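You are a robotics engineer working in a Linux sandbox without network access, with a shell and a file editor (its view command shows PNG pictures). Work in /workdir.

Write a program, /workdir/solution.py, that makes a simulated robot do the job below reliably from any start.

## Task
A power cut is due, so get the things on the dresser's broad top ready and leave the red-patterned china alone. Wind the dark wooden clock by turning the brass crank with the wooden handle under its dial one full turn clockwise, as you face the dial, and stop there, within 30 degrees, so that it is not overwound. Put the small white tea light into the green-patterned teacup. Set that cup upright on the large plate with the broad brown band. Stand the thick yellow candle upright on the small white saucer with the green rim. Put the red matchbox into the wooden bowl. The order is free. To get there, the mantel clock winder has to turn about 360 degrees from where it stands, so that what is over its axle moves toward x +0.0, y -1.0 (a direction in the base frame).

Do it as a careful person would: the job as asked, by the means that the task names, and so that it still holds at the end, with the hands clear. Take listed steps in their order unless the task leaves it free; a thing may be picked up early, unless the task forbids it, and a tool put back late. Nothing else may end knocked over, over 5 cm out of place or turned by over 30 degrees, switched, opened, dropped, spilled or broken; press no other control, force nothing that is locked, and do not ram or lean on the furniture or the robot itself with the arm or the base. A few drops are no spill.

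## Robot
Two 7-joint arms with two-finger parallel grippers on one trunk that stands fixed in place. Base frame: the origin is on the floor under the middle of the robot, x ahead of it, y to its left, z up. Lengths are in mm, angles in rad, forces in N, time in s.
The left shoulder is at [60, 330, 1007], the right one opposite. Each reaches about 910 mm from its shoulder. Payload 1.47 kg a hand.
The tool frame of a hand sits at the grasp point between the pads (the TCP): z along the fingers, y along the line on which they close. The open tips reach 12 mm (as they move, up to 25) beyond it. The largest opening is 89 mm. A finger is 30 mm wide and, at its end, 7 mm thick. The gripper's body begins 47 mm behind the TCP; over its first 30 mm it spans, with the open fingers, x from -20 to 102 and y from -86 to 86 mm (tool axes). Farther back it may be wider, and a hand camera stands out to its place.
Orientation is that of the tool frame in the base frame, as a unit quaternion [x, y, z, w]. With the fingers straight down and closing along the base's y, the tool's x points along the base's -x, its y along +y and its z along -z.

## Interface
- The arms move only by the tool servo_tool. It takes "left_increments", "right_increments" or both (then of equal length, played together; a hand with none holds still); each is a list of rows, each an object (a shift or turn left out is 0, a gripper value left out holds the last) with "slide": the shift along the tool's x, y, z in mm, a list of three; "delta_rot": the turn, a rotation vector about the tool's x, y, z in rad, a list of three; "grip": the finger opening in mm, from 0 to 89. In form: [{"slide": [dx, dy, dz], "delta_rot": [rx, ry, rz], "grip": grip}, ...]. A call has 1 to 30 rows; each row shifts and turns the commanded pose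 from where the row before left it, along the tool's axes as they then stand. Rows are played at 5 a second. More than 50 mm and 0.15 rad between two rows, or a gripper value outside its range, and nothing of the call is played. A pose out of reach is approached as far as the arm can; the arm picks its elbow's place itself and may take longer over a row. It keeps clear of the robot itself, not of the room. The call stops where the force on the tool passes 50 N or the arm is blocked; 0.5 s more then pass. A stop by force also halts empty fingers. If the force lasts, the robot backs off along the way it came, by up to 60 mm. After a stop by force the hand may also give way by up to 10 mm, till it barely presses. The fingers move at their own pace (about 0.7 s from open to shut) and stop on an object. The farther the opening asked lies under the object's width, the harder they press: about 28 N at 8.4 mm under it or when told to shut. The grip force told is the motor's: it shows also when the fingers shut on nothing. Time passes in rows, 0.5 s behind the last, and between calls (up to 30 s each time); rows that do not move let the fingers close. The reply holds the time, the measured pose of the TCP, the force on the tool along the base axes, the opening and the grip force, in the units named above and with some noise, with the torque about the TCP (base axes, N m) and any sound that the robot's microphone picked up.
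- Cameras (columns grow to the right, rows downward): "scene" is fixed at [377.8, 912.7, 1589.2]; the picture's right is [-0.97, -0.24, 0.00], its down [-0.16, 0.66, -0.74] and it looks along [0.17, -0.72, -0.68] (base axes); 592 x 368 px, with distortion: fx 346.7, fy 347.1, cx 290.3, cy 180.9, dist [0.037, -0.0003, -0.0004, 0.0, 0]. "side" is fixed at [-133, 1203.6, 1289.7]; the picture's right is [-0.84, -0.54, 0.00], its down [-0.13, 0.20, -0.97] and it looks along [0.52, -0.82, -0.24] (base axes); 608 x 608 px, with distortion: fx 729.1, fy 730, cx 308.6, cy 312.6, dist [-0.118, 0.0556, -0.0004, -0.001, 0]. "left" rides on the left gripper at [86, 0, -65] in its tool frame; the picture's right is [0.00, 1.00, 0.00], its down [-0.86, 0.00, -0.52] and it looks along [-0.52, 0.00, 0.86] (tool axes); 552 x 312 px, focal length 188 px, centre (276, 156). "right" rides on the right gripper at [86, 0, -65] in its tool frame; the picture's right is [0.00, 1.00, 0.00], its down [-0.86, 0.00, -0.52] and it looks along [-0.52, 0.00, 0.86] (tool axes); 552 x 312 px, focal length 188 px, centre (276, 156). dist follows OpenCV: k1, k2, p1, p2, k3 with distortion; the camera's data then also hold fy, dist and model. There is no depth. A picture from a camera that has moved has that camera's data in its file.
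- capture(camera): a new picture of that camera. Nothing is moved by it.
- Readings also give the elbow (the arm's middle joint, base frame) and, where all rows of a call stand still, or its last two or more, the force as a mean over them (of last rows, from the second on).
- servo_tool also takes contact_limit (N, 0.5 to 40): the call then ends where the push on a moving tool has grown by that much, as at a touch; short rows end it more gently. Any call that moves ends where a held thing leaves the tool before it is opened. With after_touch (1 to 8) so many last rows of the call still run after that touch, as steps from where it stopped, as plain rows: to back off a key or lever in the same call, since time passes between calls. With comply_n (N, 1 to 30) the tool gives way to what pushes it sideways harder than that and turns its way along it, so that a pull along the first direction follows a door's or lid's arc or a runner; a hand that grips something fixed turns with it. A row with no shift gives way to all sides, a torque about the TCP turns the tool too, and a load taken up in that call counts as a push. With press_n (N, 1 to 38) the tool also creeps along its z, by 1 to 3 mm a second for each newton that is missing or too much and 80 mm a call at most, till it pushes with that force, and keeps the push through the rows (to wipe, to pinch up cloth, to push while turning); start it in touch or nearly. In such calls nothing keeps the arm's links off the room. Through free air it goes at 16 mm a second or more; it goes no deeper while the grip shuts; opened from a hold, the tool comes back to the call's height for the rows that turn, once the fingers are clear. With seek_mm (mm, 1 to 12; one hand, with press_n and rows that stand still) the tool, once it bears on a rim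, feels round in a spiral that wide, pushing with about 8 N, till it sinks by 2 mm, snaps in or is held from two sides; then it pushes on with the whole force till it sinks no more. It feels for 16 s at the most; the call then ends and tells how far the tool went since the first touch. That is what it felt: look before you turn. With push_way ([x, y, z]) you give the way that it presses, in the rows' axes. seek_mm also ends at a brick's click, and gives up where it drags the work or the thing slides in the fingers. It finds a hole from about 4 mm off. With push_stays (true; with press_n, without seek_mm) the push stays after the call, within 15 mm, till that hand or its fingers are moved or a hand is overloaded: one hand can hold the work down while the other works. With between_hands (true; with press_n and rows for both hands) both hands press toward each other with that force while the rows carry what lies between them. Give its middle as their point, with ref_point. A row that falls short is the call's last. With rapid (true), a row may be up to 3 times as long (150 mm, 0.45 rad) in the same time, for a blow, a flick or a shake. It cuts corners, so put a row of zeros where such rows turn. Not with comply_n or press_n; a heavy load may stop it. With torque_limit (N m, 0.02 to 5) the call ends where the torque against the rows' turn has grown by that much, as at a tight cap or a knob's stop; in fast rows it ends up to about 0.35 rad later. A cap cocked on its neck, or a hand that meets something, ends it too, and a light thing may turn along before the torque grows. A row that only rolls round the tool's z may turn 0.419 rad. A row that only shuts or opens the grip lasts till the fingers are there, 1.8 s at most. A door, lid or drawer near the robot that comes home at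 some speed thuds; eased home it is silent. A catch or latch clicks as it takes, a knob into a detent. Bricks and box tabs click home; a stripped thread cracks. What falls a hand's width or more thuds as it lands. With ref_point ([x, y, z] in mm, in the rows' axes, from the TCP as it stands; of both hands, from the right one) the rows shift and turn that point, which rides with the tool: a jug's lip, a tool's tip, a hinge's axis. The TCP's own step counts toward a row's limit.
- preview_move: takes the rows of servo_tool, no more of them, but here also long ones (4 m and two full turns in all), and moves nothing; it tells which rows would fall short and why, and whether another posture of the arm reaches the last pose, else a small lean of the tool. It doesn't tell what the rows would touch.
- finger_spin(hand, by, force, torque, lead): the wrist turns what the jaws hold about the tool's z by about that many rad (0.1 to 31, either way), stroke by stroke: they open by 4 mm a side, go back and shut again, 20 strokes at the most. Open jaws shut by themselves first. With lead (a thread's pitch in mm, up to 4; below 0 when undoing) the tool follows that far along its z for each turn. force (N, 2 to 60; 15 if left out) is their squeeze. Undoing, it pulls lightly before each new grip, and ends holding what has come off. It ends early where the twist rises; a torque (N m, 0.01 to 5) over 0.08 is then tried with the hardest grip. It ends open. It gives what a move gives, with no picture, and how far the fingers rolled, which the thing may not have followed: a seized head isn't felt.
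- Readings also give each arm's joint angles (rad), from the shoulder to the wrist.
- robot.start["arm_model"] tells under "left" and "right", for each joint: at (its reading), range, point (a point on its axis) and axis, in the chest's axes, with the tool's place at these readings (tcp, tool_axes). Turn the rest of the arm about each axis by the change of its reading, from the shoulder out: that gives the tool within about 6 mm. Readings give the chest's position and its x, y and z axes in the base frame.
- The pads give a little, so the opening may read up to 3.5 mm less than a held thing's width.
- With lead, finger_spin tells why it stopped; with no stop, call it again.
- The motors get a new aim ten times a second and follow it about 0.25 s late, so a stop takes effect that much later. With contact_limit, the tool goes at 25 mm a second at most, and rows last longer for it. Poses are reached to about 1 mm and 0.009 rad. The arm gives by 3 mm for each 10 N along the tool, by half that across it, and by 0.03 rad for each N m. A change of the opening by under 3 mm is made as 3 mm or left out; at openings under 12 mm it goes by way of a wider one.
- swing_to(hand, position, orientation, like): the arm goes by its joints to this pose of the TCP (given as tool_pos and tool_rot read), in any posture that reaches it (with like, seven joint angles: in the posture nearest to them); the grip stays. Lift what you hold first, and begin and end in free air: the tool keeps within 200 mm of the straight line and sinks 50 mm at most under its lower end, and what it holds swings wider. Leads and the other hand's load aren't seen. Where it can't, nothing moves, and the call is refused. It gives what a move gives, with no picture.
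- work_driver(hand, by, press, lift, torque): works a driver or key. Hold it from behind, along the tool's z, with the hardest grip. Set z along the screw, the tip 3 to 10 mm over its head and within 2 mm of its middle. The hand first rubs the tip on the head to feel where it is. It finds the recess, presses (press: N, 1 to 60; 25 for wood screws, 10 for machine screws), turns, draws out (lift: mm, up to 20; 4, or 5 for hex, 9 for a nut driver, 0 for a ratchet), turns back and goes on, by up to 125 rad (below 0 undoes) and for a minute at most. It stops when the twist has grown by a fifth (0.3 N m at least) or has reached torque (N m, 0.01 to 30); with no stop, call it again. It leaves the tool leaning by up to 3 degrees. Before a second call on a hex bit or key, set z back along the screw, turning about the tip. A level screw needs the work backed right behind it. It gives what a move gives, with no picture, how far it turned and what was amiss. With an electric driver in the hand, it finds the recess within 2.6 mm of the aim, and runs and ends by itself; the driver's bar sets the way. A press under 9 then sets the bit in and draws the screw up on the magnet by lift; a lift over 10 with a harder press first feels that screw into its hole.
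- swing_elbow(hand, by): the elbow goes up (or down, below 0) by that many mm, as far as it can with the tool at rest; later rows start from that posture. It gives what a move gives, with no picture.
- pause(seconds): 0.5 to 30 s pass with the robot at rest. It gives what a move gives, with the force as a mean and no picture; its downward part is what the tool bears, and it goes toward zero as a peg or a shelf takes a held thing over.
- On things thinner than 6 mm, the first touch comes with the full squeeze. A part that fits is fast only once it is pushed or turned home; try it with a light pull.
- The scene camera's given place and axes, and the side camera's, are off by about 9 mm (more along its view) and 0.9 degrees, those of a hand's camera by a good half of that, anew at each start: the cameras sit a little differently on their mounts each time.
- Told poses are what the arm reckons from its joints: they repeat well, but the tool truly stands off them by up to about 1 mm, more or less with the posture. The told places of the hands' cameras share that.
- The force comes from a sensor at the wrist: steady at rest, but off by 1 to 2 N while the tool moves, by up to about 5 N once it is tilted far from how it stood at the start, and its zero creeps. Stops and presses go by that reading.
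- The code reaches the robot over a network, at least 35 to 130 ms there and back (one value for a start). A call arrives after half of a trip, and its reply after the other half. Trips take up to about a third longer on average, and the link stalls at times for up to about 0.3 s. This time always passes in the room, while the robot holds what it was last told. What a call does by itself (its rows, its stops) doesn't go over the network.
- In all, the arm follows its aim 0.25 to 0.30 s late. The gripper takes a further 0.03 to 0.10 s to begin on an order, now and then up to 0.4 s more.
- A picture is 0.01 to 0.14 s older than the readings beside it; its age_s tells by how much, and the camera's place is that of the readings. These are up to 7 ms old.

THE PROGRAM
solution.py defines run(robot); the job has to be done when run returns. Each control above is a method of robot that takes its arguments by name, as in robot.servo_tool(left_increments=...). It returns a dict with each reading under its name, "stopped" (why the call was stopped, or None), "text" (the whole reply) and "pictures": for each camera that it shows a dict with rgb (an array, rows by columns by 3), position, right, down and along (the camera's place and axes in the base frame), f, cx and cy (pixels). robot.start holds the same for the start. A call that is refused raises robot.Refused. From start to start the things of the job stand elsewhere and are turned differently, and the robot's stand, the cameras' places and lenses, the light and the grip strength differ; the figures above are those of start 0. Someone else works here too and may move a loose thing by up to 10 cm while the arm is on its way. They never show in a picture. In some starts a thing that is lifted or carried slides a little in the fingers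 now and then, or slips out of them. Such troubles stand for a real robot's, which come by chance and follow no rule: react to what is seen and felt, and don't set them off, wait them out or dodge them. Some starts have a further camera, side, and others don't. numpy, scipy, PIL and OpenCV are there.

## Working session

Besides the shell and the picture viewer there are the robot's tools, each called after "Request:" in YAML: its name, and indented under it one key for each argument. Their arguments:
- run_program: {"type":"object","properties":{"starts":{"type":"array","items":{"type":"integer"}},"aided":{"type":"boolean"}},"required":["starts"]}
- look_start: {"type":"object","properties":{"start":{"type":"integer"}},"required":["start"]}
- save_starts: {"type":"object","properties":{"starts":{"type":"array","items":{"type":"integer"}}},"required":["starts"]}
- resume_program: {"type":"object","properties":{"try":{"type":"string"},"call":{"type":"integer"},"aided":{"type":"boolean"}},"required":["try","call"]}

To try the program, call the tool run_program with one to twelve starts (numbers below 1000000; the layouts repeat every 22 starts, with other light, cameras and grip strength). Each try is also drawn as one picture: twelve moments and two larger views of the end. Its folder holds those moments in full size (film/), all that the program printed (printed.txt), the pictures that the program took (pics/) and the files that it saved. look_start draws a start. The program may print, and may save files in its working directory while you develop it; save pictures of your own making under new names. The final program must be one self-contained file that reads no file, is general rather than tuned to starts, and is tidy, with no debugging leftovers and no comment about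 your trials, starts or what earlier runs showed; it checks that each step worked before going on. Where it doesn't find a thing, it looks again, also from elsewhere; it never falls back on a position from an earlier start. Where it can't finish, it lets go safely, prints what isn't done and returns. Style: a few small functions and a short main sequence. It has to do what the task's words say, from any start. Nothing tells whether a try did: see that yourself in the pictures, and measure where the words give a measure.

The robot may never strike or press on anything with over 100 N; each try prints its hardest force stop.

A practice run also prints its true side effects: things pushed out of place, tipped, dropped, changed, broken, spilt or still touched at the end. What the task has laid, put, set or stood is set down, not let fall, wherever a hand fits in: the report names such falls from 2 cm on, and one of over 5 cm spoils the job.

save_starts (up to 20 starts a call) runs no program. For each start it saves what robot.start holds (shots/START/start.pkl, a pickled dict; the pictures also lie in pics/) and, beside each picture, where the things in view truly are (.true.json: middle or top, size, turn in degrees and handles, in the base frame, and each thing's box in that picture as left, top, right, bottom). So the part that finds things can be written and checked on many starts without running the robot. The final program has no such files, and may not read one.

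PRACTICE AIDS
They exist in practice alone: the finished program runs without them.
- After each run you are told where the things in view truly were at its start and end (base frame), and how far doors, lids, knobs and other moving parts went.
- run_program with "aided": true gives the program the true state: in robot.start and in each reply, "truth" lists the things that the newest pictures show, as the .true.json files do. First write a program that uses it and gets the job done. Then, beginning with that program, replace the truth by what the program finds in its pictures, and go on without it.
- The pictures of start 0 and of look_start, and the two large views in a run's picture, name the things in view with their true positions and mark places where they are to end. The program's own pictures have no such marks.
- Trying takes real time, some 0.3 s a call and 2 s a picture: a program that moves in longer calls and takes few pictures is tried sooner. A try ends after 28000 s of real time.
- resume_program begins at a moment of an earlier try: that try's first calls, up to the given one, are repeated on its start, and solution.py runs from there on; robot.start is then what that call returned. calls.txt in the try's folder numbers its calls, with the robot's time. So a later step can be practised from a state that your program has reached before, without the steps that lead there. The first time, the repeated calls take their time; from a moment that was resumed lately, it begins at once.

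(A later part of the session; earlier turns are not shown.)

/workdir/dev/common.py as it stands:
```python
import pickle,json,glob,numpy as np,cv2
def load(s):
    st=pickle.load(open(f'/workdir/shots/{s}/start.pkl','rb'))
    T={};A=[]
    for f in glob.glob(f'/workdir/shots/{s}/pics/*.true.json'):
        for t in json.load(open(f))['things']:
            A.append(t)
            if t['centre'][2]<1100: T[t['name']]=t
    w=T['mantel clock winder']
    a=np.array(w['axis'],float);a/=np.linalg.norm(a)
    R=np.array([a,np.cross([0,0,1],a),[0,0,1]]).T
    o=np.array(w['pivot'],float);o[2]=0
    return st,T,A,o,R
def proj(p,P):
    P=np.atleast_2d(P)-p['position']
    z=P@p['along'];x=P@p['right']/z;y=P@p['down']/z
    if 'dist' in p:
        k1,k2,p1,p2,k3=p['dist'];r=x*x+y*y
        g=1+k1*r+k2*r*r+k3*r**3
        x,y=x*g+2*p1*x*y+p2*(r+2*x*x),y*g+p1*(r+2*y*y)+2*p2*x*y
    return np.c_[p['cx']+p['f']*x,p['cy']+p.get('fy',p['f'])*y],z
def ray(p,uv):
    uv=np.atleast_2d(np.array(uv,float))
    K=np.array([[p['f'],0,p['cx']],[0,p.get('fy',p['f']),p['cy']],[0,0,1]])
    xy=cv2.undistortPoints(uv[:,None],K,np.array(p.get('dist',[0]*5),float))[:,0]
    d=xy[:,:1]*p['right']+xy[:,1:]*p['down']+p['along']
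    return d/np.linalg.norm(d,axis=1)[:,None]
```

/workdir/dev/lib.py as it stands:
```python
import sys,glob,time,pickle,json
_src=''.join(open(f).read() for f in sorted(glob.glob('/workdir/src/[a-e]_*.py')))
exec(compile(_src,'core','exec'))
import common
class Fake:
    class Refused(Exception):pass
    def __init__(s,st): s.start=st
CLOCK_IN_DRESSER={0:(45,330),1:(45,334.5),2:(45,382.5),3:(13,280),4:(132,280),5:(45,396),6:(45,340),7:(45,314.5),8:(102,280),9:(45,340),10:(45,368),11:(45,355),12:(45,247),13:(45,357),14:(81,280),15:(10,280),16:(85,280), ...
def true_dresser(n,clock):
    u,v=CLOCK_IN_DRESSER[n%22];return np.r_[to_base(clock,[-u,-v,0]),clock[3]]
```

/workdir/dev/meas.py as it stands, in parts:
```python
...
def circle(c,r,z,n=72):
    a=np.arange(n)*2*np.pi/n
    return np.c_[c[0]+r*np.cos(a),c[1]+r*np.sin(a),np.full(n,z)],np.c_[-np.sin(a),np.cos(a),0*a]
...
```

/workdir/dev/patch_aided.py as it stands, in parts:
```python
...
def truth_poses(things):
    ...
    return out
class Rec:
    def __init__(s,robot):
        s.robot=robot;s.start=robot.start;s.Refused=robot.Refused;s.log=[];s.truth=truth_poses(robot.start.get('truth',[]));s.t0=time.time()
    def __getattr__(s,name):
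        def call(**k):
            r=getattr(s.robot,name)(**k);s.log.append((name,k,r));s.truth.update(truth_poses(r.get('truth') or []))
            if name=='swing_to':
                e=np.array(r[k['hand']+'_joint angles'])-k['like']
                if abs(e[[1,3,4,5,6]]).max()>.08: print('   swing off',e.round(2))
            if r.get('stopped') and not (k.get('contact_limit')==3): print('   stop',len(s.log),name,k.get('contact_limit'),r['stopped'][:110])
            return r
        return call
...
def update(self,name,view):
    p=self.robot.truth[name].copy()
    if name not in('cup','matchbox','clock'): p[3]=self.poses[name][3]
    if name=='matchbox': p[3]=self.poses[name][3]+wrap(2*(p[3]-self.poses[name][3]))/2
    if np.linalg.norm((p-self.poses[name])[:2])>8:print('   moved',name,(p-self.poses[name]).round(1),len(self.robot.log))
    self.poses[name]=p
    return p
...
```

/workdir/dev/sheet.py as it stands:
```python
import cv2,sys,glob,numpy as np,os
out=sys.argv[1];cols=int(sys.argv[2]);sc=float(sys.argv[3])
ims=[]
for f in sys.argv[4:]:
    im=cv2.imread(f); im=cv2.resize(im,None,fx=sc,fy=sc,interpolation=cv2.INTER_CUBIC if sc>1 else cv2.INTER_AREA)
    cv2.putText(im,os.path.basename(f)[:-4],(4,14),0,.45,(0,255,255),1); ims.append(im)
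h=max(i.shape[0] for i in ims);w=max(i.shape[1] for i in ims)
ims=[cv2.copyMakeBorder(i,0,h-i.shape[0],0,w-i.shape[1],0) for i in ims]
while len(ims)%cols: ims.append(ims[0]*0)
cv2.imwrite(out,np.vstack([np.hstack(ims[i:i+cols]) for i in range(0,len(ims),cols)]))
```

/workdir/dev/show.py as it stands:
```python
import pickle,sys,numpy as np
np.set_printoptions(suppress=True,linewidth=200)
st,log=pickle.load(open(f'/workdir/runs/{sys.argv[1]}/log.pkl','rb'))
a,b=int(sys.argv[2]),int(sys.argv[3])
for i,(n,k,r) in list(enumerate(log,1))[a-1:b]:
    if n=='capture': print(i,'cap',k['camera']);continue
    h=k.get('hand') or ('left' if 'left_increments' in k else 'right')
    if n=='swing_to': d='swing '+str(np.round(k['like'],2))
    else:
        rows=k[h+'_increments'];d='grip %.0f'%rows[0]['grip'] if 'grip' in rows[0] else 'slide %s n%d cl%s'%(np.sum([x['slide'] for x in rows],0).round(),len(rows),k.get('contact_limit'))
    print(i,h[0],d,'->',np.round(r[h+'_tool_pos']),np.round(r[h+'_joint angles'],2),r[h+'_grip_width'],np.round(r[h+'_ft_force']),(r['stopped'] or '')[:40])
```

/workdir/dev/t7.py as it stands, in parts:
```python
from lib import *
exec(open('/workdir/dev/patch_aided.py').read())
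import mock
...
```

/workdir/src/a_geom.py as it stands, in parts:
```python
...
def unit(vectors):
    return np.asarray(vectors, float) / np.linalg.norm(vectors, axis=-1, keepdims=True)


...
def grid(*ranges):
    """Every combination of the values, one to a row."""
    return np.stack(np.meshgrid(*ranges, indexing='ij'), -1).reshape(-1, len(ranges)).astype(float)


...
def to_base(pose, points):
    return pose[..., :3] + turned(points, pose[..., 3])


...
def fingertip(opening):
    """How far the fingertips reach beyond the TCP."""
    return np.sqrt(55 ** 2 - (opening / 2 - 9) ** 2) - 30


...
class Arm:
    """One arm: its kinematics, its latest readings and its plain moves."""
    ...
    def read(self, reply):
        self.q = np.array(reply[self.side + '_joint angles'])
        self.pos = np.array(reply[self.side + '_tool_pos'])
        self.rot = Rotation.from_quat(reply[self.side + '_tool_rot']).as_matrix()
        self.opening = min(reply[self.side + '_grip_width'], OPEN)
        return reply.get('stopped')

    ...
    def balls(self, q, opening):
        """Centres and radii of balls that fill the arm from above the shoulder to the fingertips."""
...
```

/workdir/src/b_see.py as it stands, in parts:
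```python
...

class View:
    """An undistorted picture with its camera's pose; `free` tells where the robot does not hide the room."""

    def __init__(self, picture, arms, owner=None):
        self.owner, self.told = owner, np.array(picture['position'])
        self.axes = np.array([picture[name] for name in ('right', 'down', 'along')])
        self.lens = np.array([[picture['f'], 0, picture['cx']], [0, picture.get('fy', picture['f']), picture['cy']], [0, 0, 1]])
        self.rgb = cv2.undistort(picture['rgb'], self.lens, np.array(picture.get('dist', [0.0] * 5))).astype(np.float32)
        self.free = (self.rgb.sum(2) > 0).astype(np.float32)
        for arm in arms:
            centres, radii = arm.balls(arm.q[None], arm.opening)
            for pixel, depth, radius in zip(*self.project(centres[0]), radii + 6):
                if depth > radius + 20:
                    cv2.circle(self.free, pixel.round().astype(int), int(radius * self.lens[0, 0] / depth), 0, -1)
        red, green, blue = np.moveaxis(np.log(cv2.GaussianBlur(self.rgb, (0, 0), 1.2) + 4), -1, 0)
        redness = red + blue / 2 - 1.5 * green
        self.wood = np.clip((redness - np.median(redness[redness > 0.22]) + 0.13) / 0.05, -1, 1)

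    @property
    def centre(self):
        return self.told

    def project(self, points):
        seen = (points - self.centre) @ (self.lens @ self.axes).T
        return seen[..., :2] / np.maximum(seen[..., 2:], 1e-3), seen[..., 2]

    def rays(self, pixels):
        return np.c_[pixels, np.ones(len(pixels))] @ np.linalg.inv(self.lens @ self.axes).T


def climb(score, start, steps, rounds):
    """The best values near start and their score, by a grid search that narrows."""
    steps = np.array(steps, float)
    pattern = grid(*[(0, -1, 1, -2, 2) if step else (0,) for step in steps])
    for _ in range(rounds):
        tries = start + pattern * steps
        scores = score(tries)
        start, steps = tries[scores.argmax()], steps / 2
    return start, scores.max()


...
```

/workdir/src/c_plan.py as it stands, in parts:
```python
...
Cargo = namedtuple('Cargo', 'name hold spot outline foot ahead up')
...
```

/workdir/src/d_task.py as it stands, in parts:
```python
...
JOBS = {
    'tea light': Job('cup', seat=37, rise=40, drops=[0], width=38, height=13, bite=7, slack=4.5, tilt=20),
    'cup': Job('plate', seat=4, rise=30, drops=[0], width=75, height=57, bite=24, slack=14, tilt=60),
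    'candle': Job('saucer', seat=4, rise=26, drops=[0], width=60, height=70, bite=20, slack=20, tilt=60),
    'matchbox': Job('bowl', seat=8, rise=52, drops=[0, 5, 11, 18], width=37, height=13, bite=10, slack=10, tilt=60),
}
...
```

```bash
cd /workdir/dev && python show.py 010_start14 26 34; echo; python show.py 010_start8 46 78 | cut -c1-200; cd ..; ls runs/010_start14/pics/*.png | sed -n 11,13p;  python dev/sheet.py /tmp/a.png 3 1 $(ls runs/010_start14/pics/*.png | sed -n 11,13p) $(ls runs/010_start8/pics/*.png | sed -n 17,25p)
```

```text
26 l swing [-0.59 -0.44  0.06  1.89  0.01  1.69 -0.92] -> [ 347.  494. 1165.] [-0.59 -0.44  0.05  1.89  0.01  1.69 -0.93] 64.1 [ 0. -0. -0.] 
27 l swing [-0.16 -0.26  0.13  2.    0.03  1.4  -1.86] -> [ 464.  335. 1074.] [-0.2  -0.26  0.16  2.    0.04  1.4  -1.87] 64.1 [-0.  0.  0.] 
28 l swing [-0.1  -0.08  0.14  2.04  0.01  1.19 -1.72] -> [ 510.  312. 1001.] [-0.17 -0.08  0.2   2.03  0.02  1.19 -1.72] 64.1 [ 0. -0.  0.] 
29 cap left
30 l slide [ 0.  0. 36.] n7 cl4 -> [510. 312. 965.] [-0.17 -0.06  0.2   2.11  0.02  1.09 -1.72] 64.1 [ 0. -0. -0.] 
31 cap left
32 l slide [ 0. -0. 35.] n7 cl4 -> [510. 312. 941.] [-0.17 -0.04  0.2   2.16  0.01  1.02 -1.72] 63.7 [-2.  0. -1.] stopped in row 7 (left hand): the force 
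33 l slide [  0.  -0. -59.] n5 clNone -> [ 510.  312. 1001.] [-0.16 -0.09  0.19  2.04  0.02  1.19 -1.72] 64.1 [ 0.  0. -0.] 
34 l swing [-0.1  -0.08  0.14  2.04  0.01  1.19 -1.72] -> [ 510.  312. 1000.] [-0.16 -0.09  0.19  2.04  0.02  1.19 -1.72] 64.1 [ 0.  0. -0.] 

46 cap right
47 r slide [-0. -1. 35.] n7 cl4 -> [ 830. -345.  953.] [ 0.42  1.   -0.52  0.94 -0.45  0.99  1.43] 80.7 [-0.  0. -0.] 
48 cap right
49 r slide [ 0.  0. 36.] n7 cl4 -> [ 843. -369.  929.] [ 0.36  1.07 -0.51  0.86 -0.44  0.96  1.42] 80.7 [-0.  0. -0.] 
50 cap right
51 r grip 25 -> [ 843. -363.  934.] [ 0.36  1.07 -0.51  0.86 -0.44  0.97  1.41] 45.9 [-2.  6.  3.] 
52 r grip 81 -> [ 844. -361.  935.] [ 0.37  1.07 -0.51  0.86 -0.44  0.97  1.42] 81.0 [ 0. -0. -0.] 
53 r slide [ -0.   3. -62.] n6 clNone -> [ 817. -330.  969.] [ 0.48  0.94 -0.54  1.01 -0.47  1.    1.46] 81.0 [ 0.  0. -0.] 
54 r swing [ 0.47  0.94 -0.53  0.98 -0.47  1.03  1.45] -> [ 816. -322.  976.] [ 0.48  0.94 -0.54  0.99 -0.47  1.03  1.45] 81.0 [-0.  0. -0.] 
55 cap right
56 r slide [-0. -1.  0.] n1 clNone -> [ 817. -322.  974.] [ 0.48  0.94 -0.54  0.98 -0.47  1.03  1.45] 81.0 [ 0.  0. -0.] 
57 r grip 68 -> [ 817. -322.  974.] [ 0.48  0.94 -0.54  0.98 -0.47  1.03  1.45] 68.1 [ 0.  0. -0.] 
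58 r swing [ 0.51  0.84 -0.54  1.16 -0.51  0.87  1.41] -> [ 814. -323.  976.] [ 0.5   0.84 -0.54  1.17 -0.52  0.87  1.42] 68.1 [1. 0. 0.] 
59 cap right
60 r slide [-1.  0. 36.] n7 cl4 -> [ 829. -345.  951.] [ 0.44  0.91 -0.52  1.11 -0.5   0.83  1.4 ] 68.1 [-0.  0.  0.] 
61 cap right
62 r slide [ 1. -1. 34.] n7 cl4 -> [ 846. -366.  930.] [ 0.38  1.   -0.51  1.02 -0.47  0.81  1.38] 68.1 [-0.  0. -0.] 
63 cap right
64 r grip 25 -> [ 846. -366.  931.] [ 0.38  0.99 -0.51  1.02 -0.47  0.81  1.38] 36.6 [-1.  1.  0.] 
65 r slide [ 18.  -0. -15.] n4 clNone -> [ 845. -367.  954.] [ 0.37  0.97 -0.51  1.   -0.46  0.85  1.34] 36.6 [-0.  0. -0.] 
66 r swing [ 0.49  0.73 -0.51  1.37 -0.56  0.56  1.25] -> [ 822. -302.  975.] [ 0.48  0.72 -0.49  1.37 -0.58  0.56  1.26] 36.6 [-0.  0. -1.] 
67 r swing [ 0.64  0.47 -0.22  1.72 -0.05  0.1   0.19] -> [ 728.  -12. 1012.] [ 0.64  0.47 -0.22  1.72 -0.07  0.09  0.2 ] 36.6 [ 0.  0. -0.] 
68 r swing [ 0.7   0.5  -0.26  1.76 -0.04  0.03  0.21] -> [717.   4. 983.] [ 0.69  0.5  -0.26  1.76 -0.09  0.03  0.24] 36.6 [-1.  0. -0.] 
69 r swing [ 0.69  0.55 -0.59  1.76 -0.11  0.08  0.51] -> [ 782. -206.  984.] [ 0.69  0.55 -0.59  1.76 -0.1   0.08  0.5 ] 36.6 [-0.  0. -0.] 
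70 r swing [ 0.44  0.54 -0.01  1.63  0.01  0.09 -0.  ] -> [ 752.  -16. 1000.] [ 0.43  0.54 -0.01  1.64  0.    0.09  0.  ] 36.6 [-0.  1. -0.] 
71 r swing [ 0.47  0.61  0.04  1.55  0.02  0.11 -0.05] -> [741.  45. 991.] [ 0.45  0.61  0.06  1.54 -0.01  0.11 -0.04] 36.6 [0. 0. 0.] 
72 r swing [ 0.5   0.99  0.02  0.9   0.01  0.38 -0.03] -> [812.  87. 989.] [ 0.49  0.99  0.04  0.91 -0.02  0.37 -0.01] 36.6 [-0. -0. -0.] 
73 cap right
74 r slide [ 1. -0. -0.] n1 clNone -> [812.  87. 990.] [ 0.49  0.98  0.04  0.91 -0.02  0.38 -0.01] 36.6 [-0.  0. -0.] 
75 r slide [-36.  -0.  31.] n16 cl3 -> [813.  88. 945.] [ 0.48  1.03  0.04  0.95 -0.02  0.29 -0.01] 36.6 [ 0.  0. -1.] 
76 cap right
77 r grip 47 -> [813.  88. 945.] [ 0.48  1.03  0.04  0.95 -0.02  0.29 -0.01] 46.6 [ 0.  0. -0.] 
78 r slide [ -0.   0. -70.] n6 clNone -> [766.  61. 990.] [ 0.48  0.72  0.04  1.36 -0.02  0.18 -0.01] 46.6 [-0.  0.  0.] 
runs/010_start14/pics/036_left.png
runs/010_start14/pics/038_left.png
runs/010_start14/pics/043_left.png
```

View /tmp/a.png

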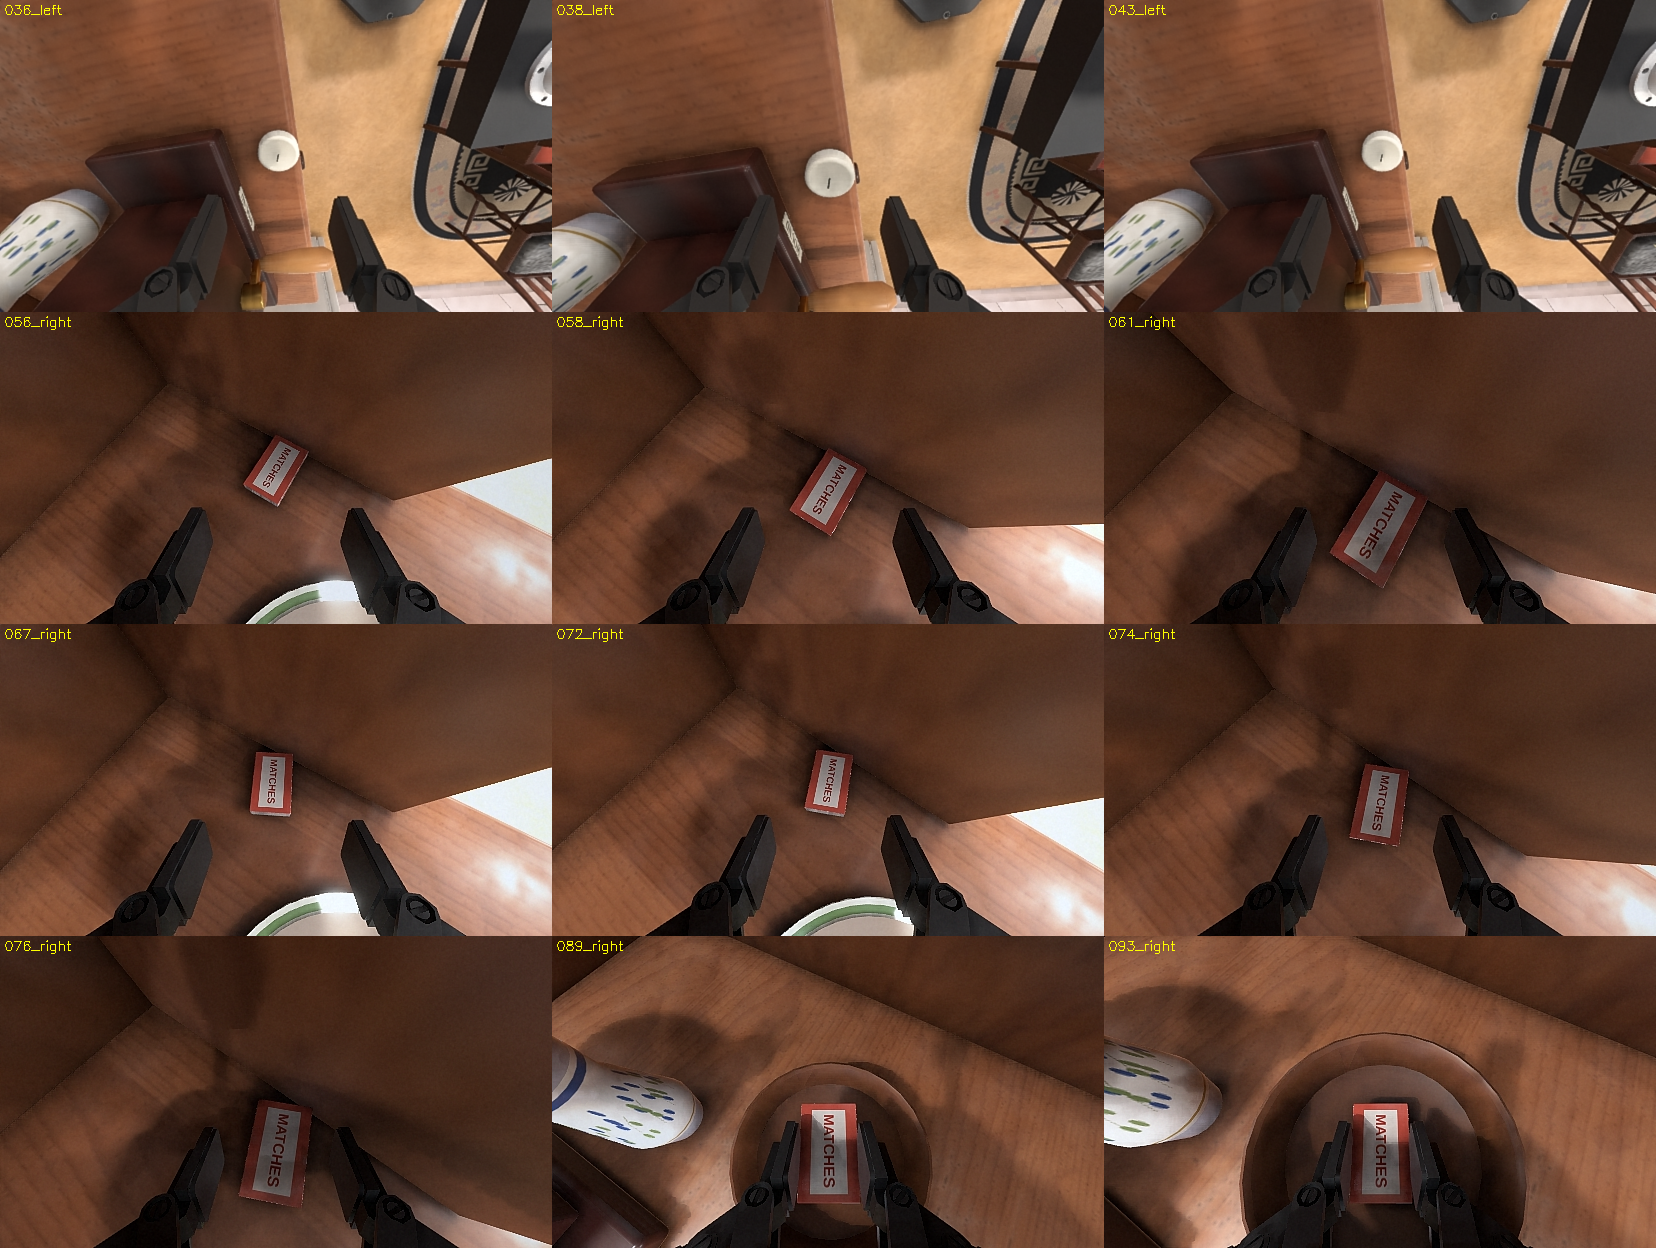

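```bash
cd /workdir/dev && cat > t9.py <<'EOF'
import pickle,glob,numpy as np
np.set_printoptions(suppress=True,linewidth=200)
for f in sorted(glob.glob('/workdir/runs/010*/log.pkl')):
    st,log=pickle.load(open(f,'rb'));q={h:st[h+'_joint angles'] for h in('left','right')}
    for i,(n,k,r) in enumerate(log,1):
        if n=='swing_to':
            h=k['hand'];e=np.array(r[h+'_joint angles'])-k['like']
            if abs(e[[1,3,4,5,6]]).max()>.07 or abs(e).max()>.3: print(f[14:-8],i,h[0],np.round(q[h],2),np.round(k['like'],2),np.round(r[h+'_joint angles'],2),np.round(k['position']))
        if n!='capture': q={h:r[h+'_joint angles'] for h in q}
print(st['arm_model']['left']['range'])
print(log[3][2]['text'])
EOF
python t9.py
```

```text
010_start12 158 r [ 1.59  0.56 -0.6   2.24  0.15 -0.93  0.24] [ 1.06  0.25 -0.47  2.14  0.1  -0.2   0.06] [ 1.08  0.26 -0.5   2.14  0.03 -0.2   0.13] [ 608.   38. 1018.]
010_start14 188 l [ 0.05 -0.08 -0.04  2.47 -0.77  1.48  0.9 ] [-0.57  0.02  0.13  2.23 -0.01  1.57 -0.73] [-0.16  0.02 -0.29  2.23 -0.    1.57 -0.74] [308. 450. 904.]
010_start16 52 l [ 0.3   0.53  0.26  1.49  0.13  0.7  -0.07] [ 0.26  0.65  0.55  1.68  0.25 -0.05 -0.64] [ 0.24  0.66  0.56  1.7   0.15 -0.06 -0.55] [ 645. -154.  969.]
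010_start18 114 l [ 0.28  0.16 -0.07  2.29  0.19 -0.35 -0.04] [ 0.79  0.42 -0.19  2.46  0.18 -1.13  0.03] [ 0.25  0.45  0.42  2.45  0.25 -1.16 -0.24] [563.  32. 975.]
010_start18 143 l [ 0.34  0.3   0.31  2.46  0.29 -0.9  -0.21] [-0.01  0.07  0.24  2.29  0.22 -0.18 -0.16] [-0.04  0.07  0.26  2.29  0.14 -0.18 -0.1 ] [ 662.  216. 1026.]
010_start19 10 r [-1.02 -0.82  0.06  2.04 -0.32  1.55  0.76] [-1.72 -1.1   0.05  2.14  0.04  1.41  0.02] [-1.1  -1.1  -0.05  2.12 -0.39  1.5   0.44] [  53. -565. 1288.]
010_start20 53 r [-0.63 -0.01 -0.15  2.27 -0.78  0.47  1.22] [-0.13 -0.03 -0.37  2.2  -0.71  0.57  1.16] [-0.48 -0.03 -0.02  2.2  -0.69  0.56  1.16] [ 520. -628.  986.]
010_start20 108 l [ 0.19  0.15 -0.06  2.33 -0.18 -0.4   0.08] [ 0.77  0.41 -0.28  2.51 -0.3  -1.2   0.18] [ 1.33  0.61 -0.91  2.48 -0.33 -1.29  0.53] [511. -12. 974.]
010_start9 17 r [ 0.81 -0.15 -0.07  2.04 -0.96  0.69  1.14] [ 1.35 -0.   -0.17  2.06 -1.52  0.59  1.81] [ 0.96 -0.01  0.22  2.06 -1.52  0.59  1.82] [ 361.  204. 1093.]
010_start9 108 r [ 1.16  0.32 -0.44  2.06  0.07 -0.09  0.08] [ 1.44  0.36 -0.72  2.3   0.15 -0.81  0.16] [ 1.76  0.56 -1.18  2.31 -0.06 -0.79  0.55] [ 538.   85. 1055.]
[[-3.05433, 3.05433], [-2.02458, 2.05949], [-3.05433, 3.05433], [-0.05236, 3.15905], [-3.05433, 3.05433], [-1.65806, 3.10669], [-3.05433, 3.05433]]
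t: 11.1
left_tool_pos: [481.2, 161.0, 1209.4]
left_tool_rot: [0.709, -0.683, 0.144, -0.096]
left_ft_force: [-0.2, -0.1, 0.0]
left_ft_torque: [0.01, 0.01, -0.01]
left_grip_width: 88.8
left_finger_force: 0.0
left_joint angles: [0.389, -0.286, 0.028, 1.749, -0.077, 1.34, -1.114]
left_elbow: [30.0, 341.0, 1303.1]
right_tool_pos: [174.9, -529.2, 1236.8]
right_tool_rot: [0.866, -0.5, -0.001, 0.0]
right_ft_force: [-0.2, 0.5, -0.2]
right_ft_torque: [-0.07, -0.02, -0.01]
right_grip_width: 88.8
right_finger_force: 0.1
right_joint angles: [-1.016, -0.623, -0.014, 1.782, -0.01, 1.984, 0.016]
right_elbow: [-8.1, -221.0, 1275.9]
chest position: [0.0, -0.1, 1007.0]
chest axes: [[1.0, 0.0, 0.0], [0.0, 1.0, 0.0], [0.0, 0.0, 1.0]]
```

```bash
cd /workdir/dev && cat > data.py <<'EOF'
from lib import *
import lib,copy
np.set_printoptions(suppress=True,linewidth=200)
_p=open('/workdir/dev/patch_aided.py').read();exec(_p[:_p.index('class Rec')])
def shots(run):
    """yields (index, picture, arms, owner, truth, held)"""
    st,log=pickle.load(open(f'/workdir/runs/{run}/log.pkl','rb'))
    rob=Fake(st);arms=[Arm(rob,'left'),Arm(rob,'right')];T=truth_poses(st.get('truth') or []);force={'left':0,'right':0};out=[]
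    def add(i,cam,p):
        A=[copy.copy(a) for a in arms];own={'left':A[0],'right':A[1]}.get(cam);held=None
        if own and force[cam]>8 and own.opening>20 and T:
            held=min(('tea light','matchbox','cup','candle'),key=lambda n:np.linalg.norm(T[n][:3]+[0,0,JOBS[n].height]-own.pos)+(30 if abs(JOBS[n].width-own.opening)>6 and n!='matchbox' else 0))
        out.append(dict(i=i,cam=cam,pic=p,arms=A,own=own,T=dict(T),held=held))
    for cam,p in st['pictures'].items(): add(0,cam,p)
    for i,(n,k,r) in enumerate(log,1):
        T.update(truth_poses(r.get('truth') or []))
        if n=='capture': add(i,k['camera'],r['pictures'][k['camera']])
        else:
            for a in arms:a.read(r);force[a.side]=r[a.side+'_finger_force']
    first={}
    for s in out:
        for k,v in s['T'].items(): first.setdefault(k,v)
    for s in out: s['T']={**first,**s['T']}
    return out
RUNS=sorted(f.split('/')[-2] for f in glob.glob('/workdir/runs/01*/log.pkl'))
EOF
cat > f1.py <<'EOF'
from data import *
ims=[]
for run in ('010_start0','010_start13','010_start17'):
    S=[s for s in shots(run) if s['own'] and not s['held']]
    for want in (89,64):
        s=min(S[2:],key=lambda s:abs(s['own'].opening-want));p=s['pic'];a=s['own']
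        sc=4;im=cv2.resize((255*(p['rgb'][150:312,120:432,::-1]/255.)**.6).astype(np.uint8),None,fx=sc,fy=sc,interpolation=cv2.INTER_CUBIC)
        for sg in(-1,1):
            tip=fingertip(a.opening);o=a.opening/2
            P=np.array([[x,sg*y,z] for x in(-15,15) for y in(o,o+7) for z in(tip,tip-30)])
            uv,_=common.proj(p,a.pos+P@a.rot.T);uv=((uv-[120,150]+.5)*sc).astype(int)
            for i in range(8):
                for j in range(i):
                    if bin(i^j).count('1')==1:cv2.line(im,uv[i],uv[j],(0,255,0),1)
        print(run,s['cam'],a.opening,((np.array(p['position'])-a.pos)@a.rot).round(1),p['f'])
        ims.append(cv2.resize(im,None,fx=.75,fy=.75,interpolation=cv2.INTER_AREA))
cv2.imwrite('/tmp/a.png',np.vstack([np.hstack(ims[i:i+2]) for i in(0,2,4)]))
EOF
python f1.py
```

```text
010_start0 left 88.8 [ 85.2   0.3 -64.3] 187.9
010_start0 left 64.0 [ 86.    0.9 -64.5] 187.9
010_start13 left 88.8 [ 85.6  -0.4 -64.9] 187.9
010_start13 right 63.9 [ 85.8   0.9 -64.3] 187.9
010_start17 left 88.8 [ 86.4   0.6 -64.1] 187.9
010_start17 right 64.0 [ 84.3   1.  -63.2] 187.9
```

View /tmp/a.png

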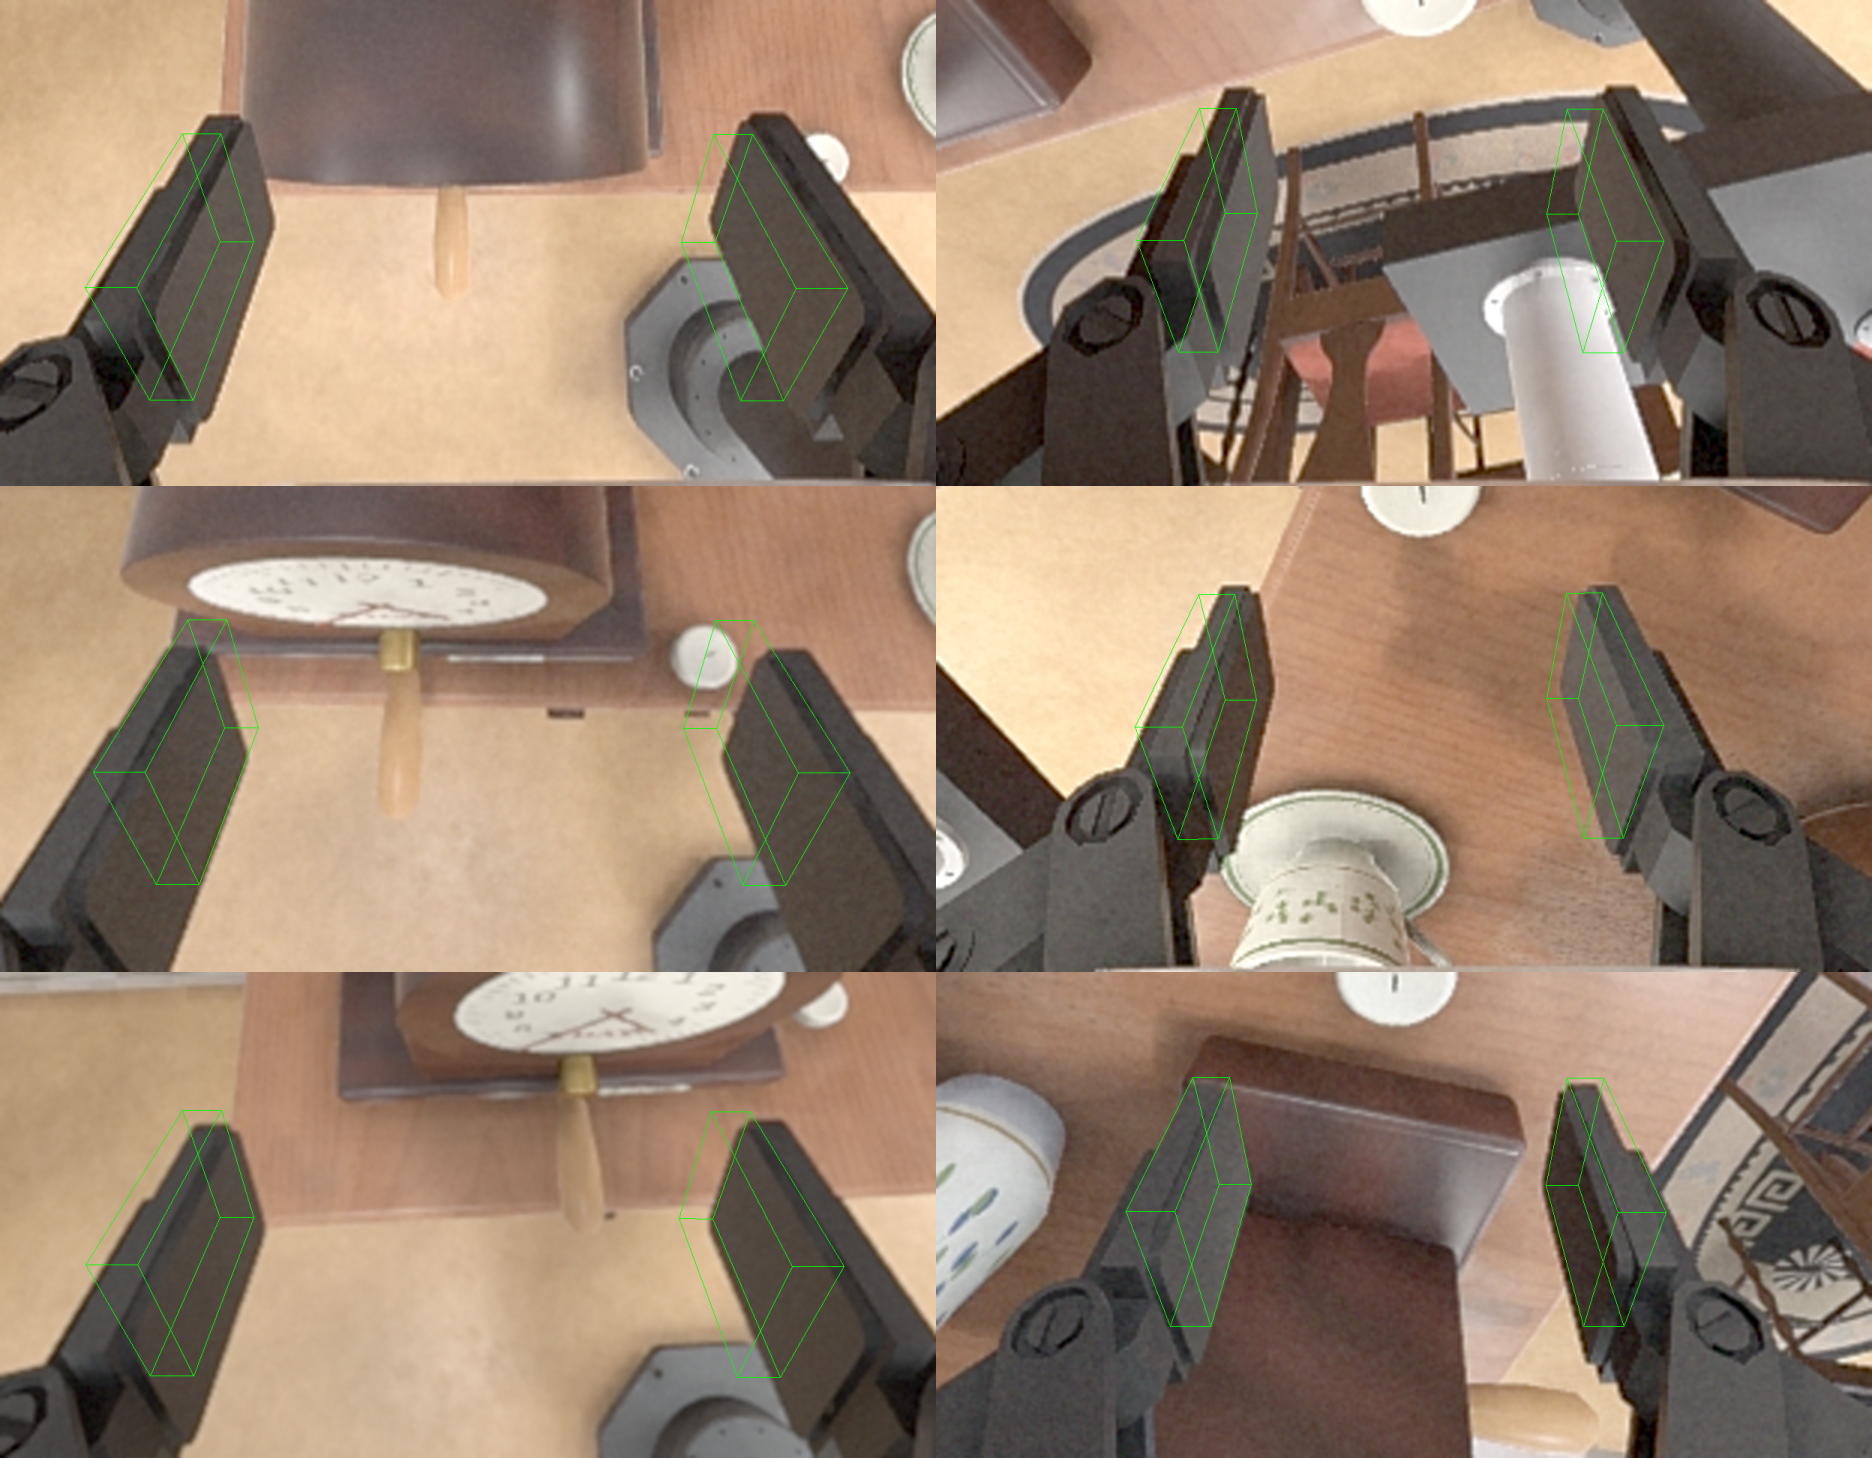

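```bash
cd /workdir && python - <<'EOF'
s=open('src/b_see.py').read()
a=s.index('class View:'); b=s.index('def climb(')
new='''def sample(image, pixels):
    pixels = np.ascontiguousarray(pixels.clip(-9, 9999), np.float32)
    return cv2.remap(image, pixels, None, cv2.INTER_LINEAR)


def lines(corners, count):
    """Short segments along a chain of corners, so many to each side."""
    points = np.linspace(np.array(corners)[:-1], np.array(corners)[1:], count + 1, axis=1)
    return np.stack([points[:, :-1], points[:, 1:]], 2).reshape(-1, 2, 3)


class Camera:
    """A hand camera. It learns how far it sits off its told place from where it sees the dark fingers."""
    OFFSETS = grid(np.arange(-12, 13), np.arange(-12, 13), np.arange(-20, 21))

    def __init__(self, arm, picture):
        self.arm, self.votes = arm, 0
        self.mount = (picture['position'] - arm.pos) @ arm.rot
        self.axes = np.array([picture[name] for name in ('right', 'down', 'along')]) @ arm.rot

    @property
    def offset(self):
        return self.OFFSETS[np.argmax(self.votes)]

    def learn(self, lens, brightness):
        outline = lines([(15, 7, -12), (15, 7, 0), (15, 0, 0), (-15, 0, 0), (-15, 0, -28)], 4) + [0, self.arm.opening / 2, fingertip(self.arm.opening)]
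        segments = np.vstack([outline, outline[:, ::-1] * [1, -1, 1]])
        seen = ((segments - self.mount) @ self.axes.T - self.OFFSETS[:, None, None]) @ lens.T
        start, end = np.moveaxis(seen[..., :2] / seen[..., 2:], 2, 0)
        middle, across = (start + end) / 2, 1.2 * unit(end - start)[..., ::-1] * [-1, 1]
        self.votes = self.votes + np.tanh(sample(brightness, middle + across) - sample(brightness, middle - across)).mean(1)


class View:
    """An undistorted picture with its camera's pose, as maps of tints and of edge directions."""

    def __init__(self, picture, arms, camera=None):
        self.camera, self.told = camera, np.array(picture['position'])
        self.axes = np.array([picture[name] for name in ('right', 'down', 'along')])
        self.lens = np.array([[picture['f'], 0, picture['cx']], [0, picture.get('fy', picture['f']), picture['cy']], [0, 0, 1]])
        self.rgb = rgb = cv2.undistort(picture['rgb'], self.lens, np.array(picture.get('dist', [0.0] * 5))).astype(np.float32)
        light = np.log(cv2.GaussianBlur(rgb, (0, 0), 0.9) + 6)
        if camera and not camera.arm.cargo:
            camera.learn(self.lens, light.mean(2))
        self.free = self.unhidden(arms, rgb.sum(2) > 0)
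        tint = np.diff(np.log(cv2.GaussianBlur(rgb, (0, 0), 1.2) + 4))
        redness = tint[..., 1] / 2 - tint[..., 0]
        usual = np.median(redness[redness > 0.22])
        self.wood = np.clip((redness - usual + 0.13) / 0.05, -1, 1)
        self.tint = tint - np.median(tint[(abs(redness - usual) < 0.05) & (self.free > 0)], 0)
        slope = cv2.Sobel(light, -1, 1, 0) + 1j * cv2.Sobel(light, -1, 0, 1)
        turn = ((2 * slope - slope.mean(2, keepdims=True)) ** 2).mean(2) / 64
        turn /= np.sqrt(abs(turn) + 1e-9) * (np.sqrt(abs(turn)) + 0.04)
        self.edges = np.dstack([turn.real, turn.imag]).astype(np.float32)

    def unhidden(self, arms, free):
        """Clears from a mask what the arms and their loads hide."""
        free = free.astype(np.float32)
        for arm in arms:
            centres, radii = arm.balls(arm.q[None], arm.opening)
            for pixel, depth, radius in zip(*self.project(centres[0]), radii + 4):
                if depth > radius + 20:
                    cv2.circle(free, pixel.round().astype(int), int(radius * self.lens[0, 0] / depth), 0, -1)
            if arm.cargo:
                self.cover(free, arm.pos + arm.cargo.outline @ arm.rot.T)
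        return free

    def cover(self, mask, points):
        pixels, depth = self.project(points)
        if depth.min() > 15:
            hull = cv2.convexHull(pixels.round().astype(np.int32))
            cv2.polylines(cv2.fillConvexPoly(mask, hull, 0), [hull], True, 0, 5)

    @property
    def centre(self):
        return self.told + self.camera.offset @ self.axes if self.camera else self.told

    def project(self, points):
        seen = (points - self.centre) @ (self.lens @ self.axes).T
        return seen[..., :2] / np.maximum(seen[..., 2:], 1e-3), seen[..., 2]

    def rays(self, pixels):
        return np.c_[pixels, np.ones(len(pixels))] @ np.linalg.inv(self.lens @ self.axes).T

    def agreement(self, segments, free):
        """How well each segment runs along an edge in the picture, from -1 to 1, and whether it is in sight."""
        start, end = np.moveaxis(self.project(segments)[0], 2, 0)
        (x, y), middle = np.moveaxis(unit(end - start + 1e-6), -1, 0), (start + end) / 2
        edges = sample(self.edges, middle)
        return edges[..., 0] * (y * y - x * x) - 2 * edges[..., 1] * x * y, sample(free, middle)


'''
s=s[:a]+new+s[b:]
open('src/b_see.py','w').write(s)
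EOF
cd dev; cat >> data.py <<'EOF'
def views(run):
    S=shots(run);cams={}
    for s in S:
        a=s['own']
        if a and s['held']:
            n=s['held'];a.cargo=Cargo(n,0,0,(to_base(s['T'][n],outline(n))-a.pos)@a.rot,0,0,0)
        if a:
            if s['cam'] not in cams:cams[s['cam']]=Camera(a,s['pic'])
            cams[s['cam']].arm=a
        s['v']=View(s['pic'],s['arms'],cams.get(s['cam']))
        s['off']=cams[s['cam']].offset if a else None
    return S
EOF
cat > f2.py <<'EOF'
from data import *
for run in RUNS[:]:
    t=time.time();S=views(run)
    for c in('left','right'):
        o=[tuple(int(x) for x in s['off']) for s in S if s['cam']==c and not s['held']]
        print(run,c,len(o),o[:3],o[-1],round(time.time()-t))
EOF
python f2.py
```

```text
010_start0 left 26 [(-4, 5, 1), (-4, 5, 2), (-4, 5, 2)] (-4, 5, 2) 7
010_start0 right 9 [(2, -1, 8), (2, -1, 8), (2, -1, 8)] (2, -2, 8) 7
010_start12 left 12 [(-2, -12, 2), (-2, -12, 2), (-2, -12, 2)] (-2, -12, 2) 7
010_start12 right 25 [(2, 2, 2), (2, 2, 2), (2, 2, 2)] (2, 2, 2) 7
010_start13 left 11 [(-4, -2, 11), (-4, -2, 11), (-4, -2, 11)] (-4, -2, 11) 5
010_start13 right 17 [(-2, 2, -2), (-2, 2, -2), (-2, 2, -2)] (-2, 2, -2) 5
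010_start14 left 37 [(1, -5, -1), (-1, -4, 5), (-1, -4, 5)] (-1, -4, 5) 8
010_start14 right 10 [(6, 2, 8), (6, 1, 8), (6, 1, 8)] (6, 1, 8) 8
010_start15 left 11 [(-2, -1, 1), (0, 0, 6), (0, 0, 6)] (0, 0, 6) 6
010_start15 right 20 [(-2, -3, 6), (-2, -3, 6), (-2, -3, 6)] (-2, -3, 6) 6
010_start16 left 32 [(3, -8, 12), (3, -8, 12), (3, -8, 12)] (2, -8, 13) 6
010_start16 right 1 [(-1, 0, 10)] (-1, 0, 10) 6
010_start17 left 8 [(-3, -1, 4), (-3, -1, 4), (-3, -1, 4)] (-3, -2, 4) 5
010_start17 right 20 [(6, 4, -8), (0, -1, -4), (0, -1, -5)] (1, 0, 0) 5
010_start18 left 14 [(-2, 3, 0), (-2, 3, 0), (-2, 3, 0)] (-2, 3, 0) 5
010_start18 right 17 [(-3, 0, -7), (-1, 0, -2), (-1, 0, -2)] (-1, 0, -1) 5
010_start19 left 1 [(0, -5, 6)] (0, -5, 6) 6
010_start19 right 35 [(0, -2, -1), (0, -2, 0), (0, -2, 0)] (0, -2, 0) 6
010_start20 left 8 [(-1, 1, 4), (-1, 1, 4), (-1, 1, 4)] (-1, 1, 4) 5
010_start20 right 20 [(11, -3, -17), (6, -1, -6), (6, -1, -6)] (6, -1, -6) 5
010_start8 left 6 [(10, -3, -16), (4, -1, -2), (4, -1, -2)] (4, -1, -2) 6
010_start8 right 29 [(0, -1, 0), (0, -2, 0), (0, -2, 0)] (0, -2, 0) 6
010_start9 left 6 [(0, -2, -8), (0, -2, -8), (0, -2, -8)] (0, -2, -8) 5
010_start9 right 25 [(0, -2, 10), (0, -2, 10), (0, -2, 10)] (0, -2, 10) 5
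```

```bash
cd /workdir && sed -i 's/OFFSETS = grid(np.arange(-12, 13), np.arange(-12, 13), np.arange(-20, 21))/OFFSETS = grid(np.arange(-15, 16), np.arange(-15, 16), np.arange(-22, 23))/' src/b_see.py && cd dev && cat > mk.py <<'EOF'
from data import *
import os
for run in RUNS:
    S=views(run)
    globals().setdefault('ALL',{})[run]=S
EOF
cat > f3.py <<'EOF'
from data import *
def ring(r,z,n=32):
    a=np.linspace(0,2*np.pi,n+1);return lines(np.c_[r*np.cos(a),r*np.sin(a),0*a+z],1)
spec={'plate':(50,112,-2,24),'saucer':(20,62,-2,20),'bowl':(35,85,-2,56),'cup':(10,45,-2,66),'candle':(15,36,-4,98),'tea light':(10,26,-4,24),'vase':(10,44,-2,135)}
acc={k:0 for k in spec};cnt={k:0 for k in spec}
for run in RUNS:
    for s in views(run):
        if not s['own']:continue
        v=s['v']
        for n,(r0,r1,z0,z1) in spec.items():
            if n==s['held'] or n not in s['T']:continue
            p=s['T'][n];px,d=v.project(p[:3]+[0,0,z1/2])
            if not(40<d<(330 if n!='vase' else 500) and 30<px[0]<520 and 20<px[1]<290):continue
            g=grid(np.arange(r0,r1,1.),np.arange(z0,z1,1.))
            seg=ring(1,1)[None]*np.c_[g[:,0],g[:,0],g[:,1]][:,None,None]+p[:3]
            a,f=v.agreement(seg,v.free);acc[n]=acc[n]+(a*f).sum(1).reshape(r1-r0,-1);cnt[n]=cnt[n]+f.sum(1).reshape(r1-r0,-1)
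from scipy.ndimage import maximum_filter
ims=[]
for n,(r0,r1,z0,z1) in spec.items():
    m=acc[n]/cnt[n];pk=np.argwhere((m==maximum_filter(m,3))&(m>.15));pk=sorted(pk,key=lambda k:-m[tuple(k)])[:8]
    print(n,[(int(a+r0),int(b+z0),round(float(m[a,b]),2)) for a,b in pk])
    im=cv2.applyColorMap((m.T[::-1].clip(0,.7)*360).astype(np.uint8),cv2.COLORMAP_JET);im=cv2.resize(im,None,fx=6,fy=6,interpolation=cv2.INTER_NEAREST)
    ims.append(cv2.copyMakeBorder(im,137*6-im.shape[0],0,0,6,0))
cv2.imwrite('/tmp/a.png',np.hstack(ims))
EOF
python f3.py
```

```text
Traceback (most recent call last):
  File "/workdir/dev/f3.py", line 7, in <module>
    for s in views(run):
             ~~~~~^^^^^
  File "/workdir/dev/data.py", line 35, in views
    s['v']=View(s['pic'],s['arms'],cams.get(s['cam']))
           ~~~~^^^^^^^^^^^^^^^^^^^^^^^^^^^^^^^^^^^^^^^
  File "core", line 277, in __init__
  File "core", line 264, in learn
  File "core", line 236, in sample
cv2.error: OpenCV(4.12.0) /io/opencv/modules/imgproc/src/imgwarp.cpp:1713: error: (-215:Assertion failed) dst.cols < SHRT_MAX && dst.rows < SHRT_MAX && src.cols < SHRT_MAX && src.rows < SHRT_MAX in function 'remap'
```

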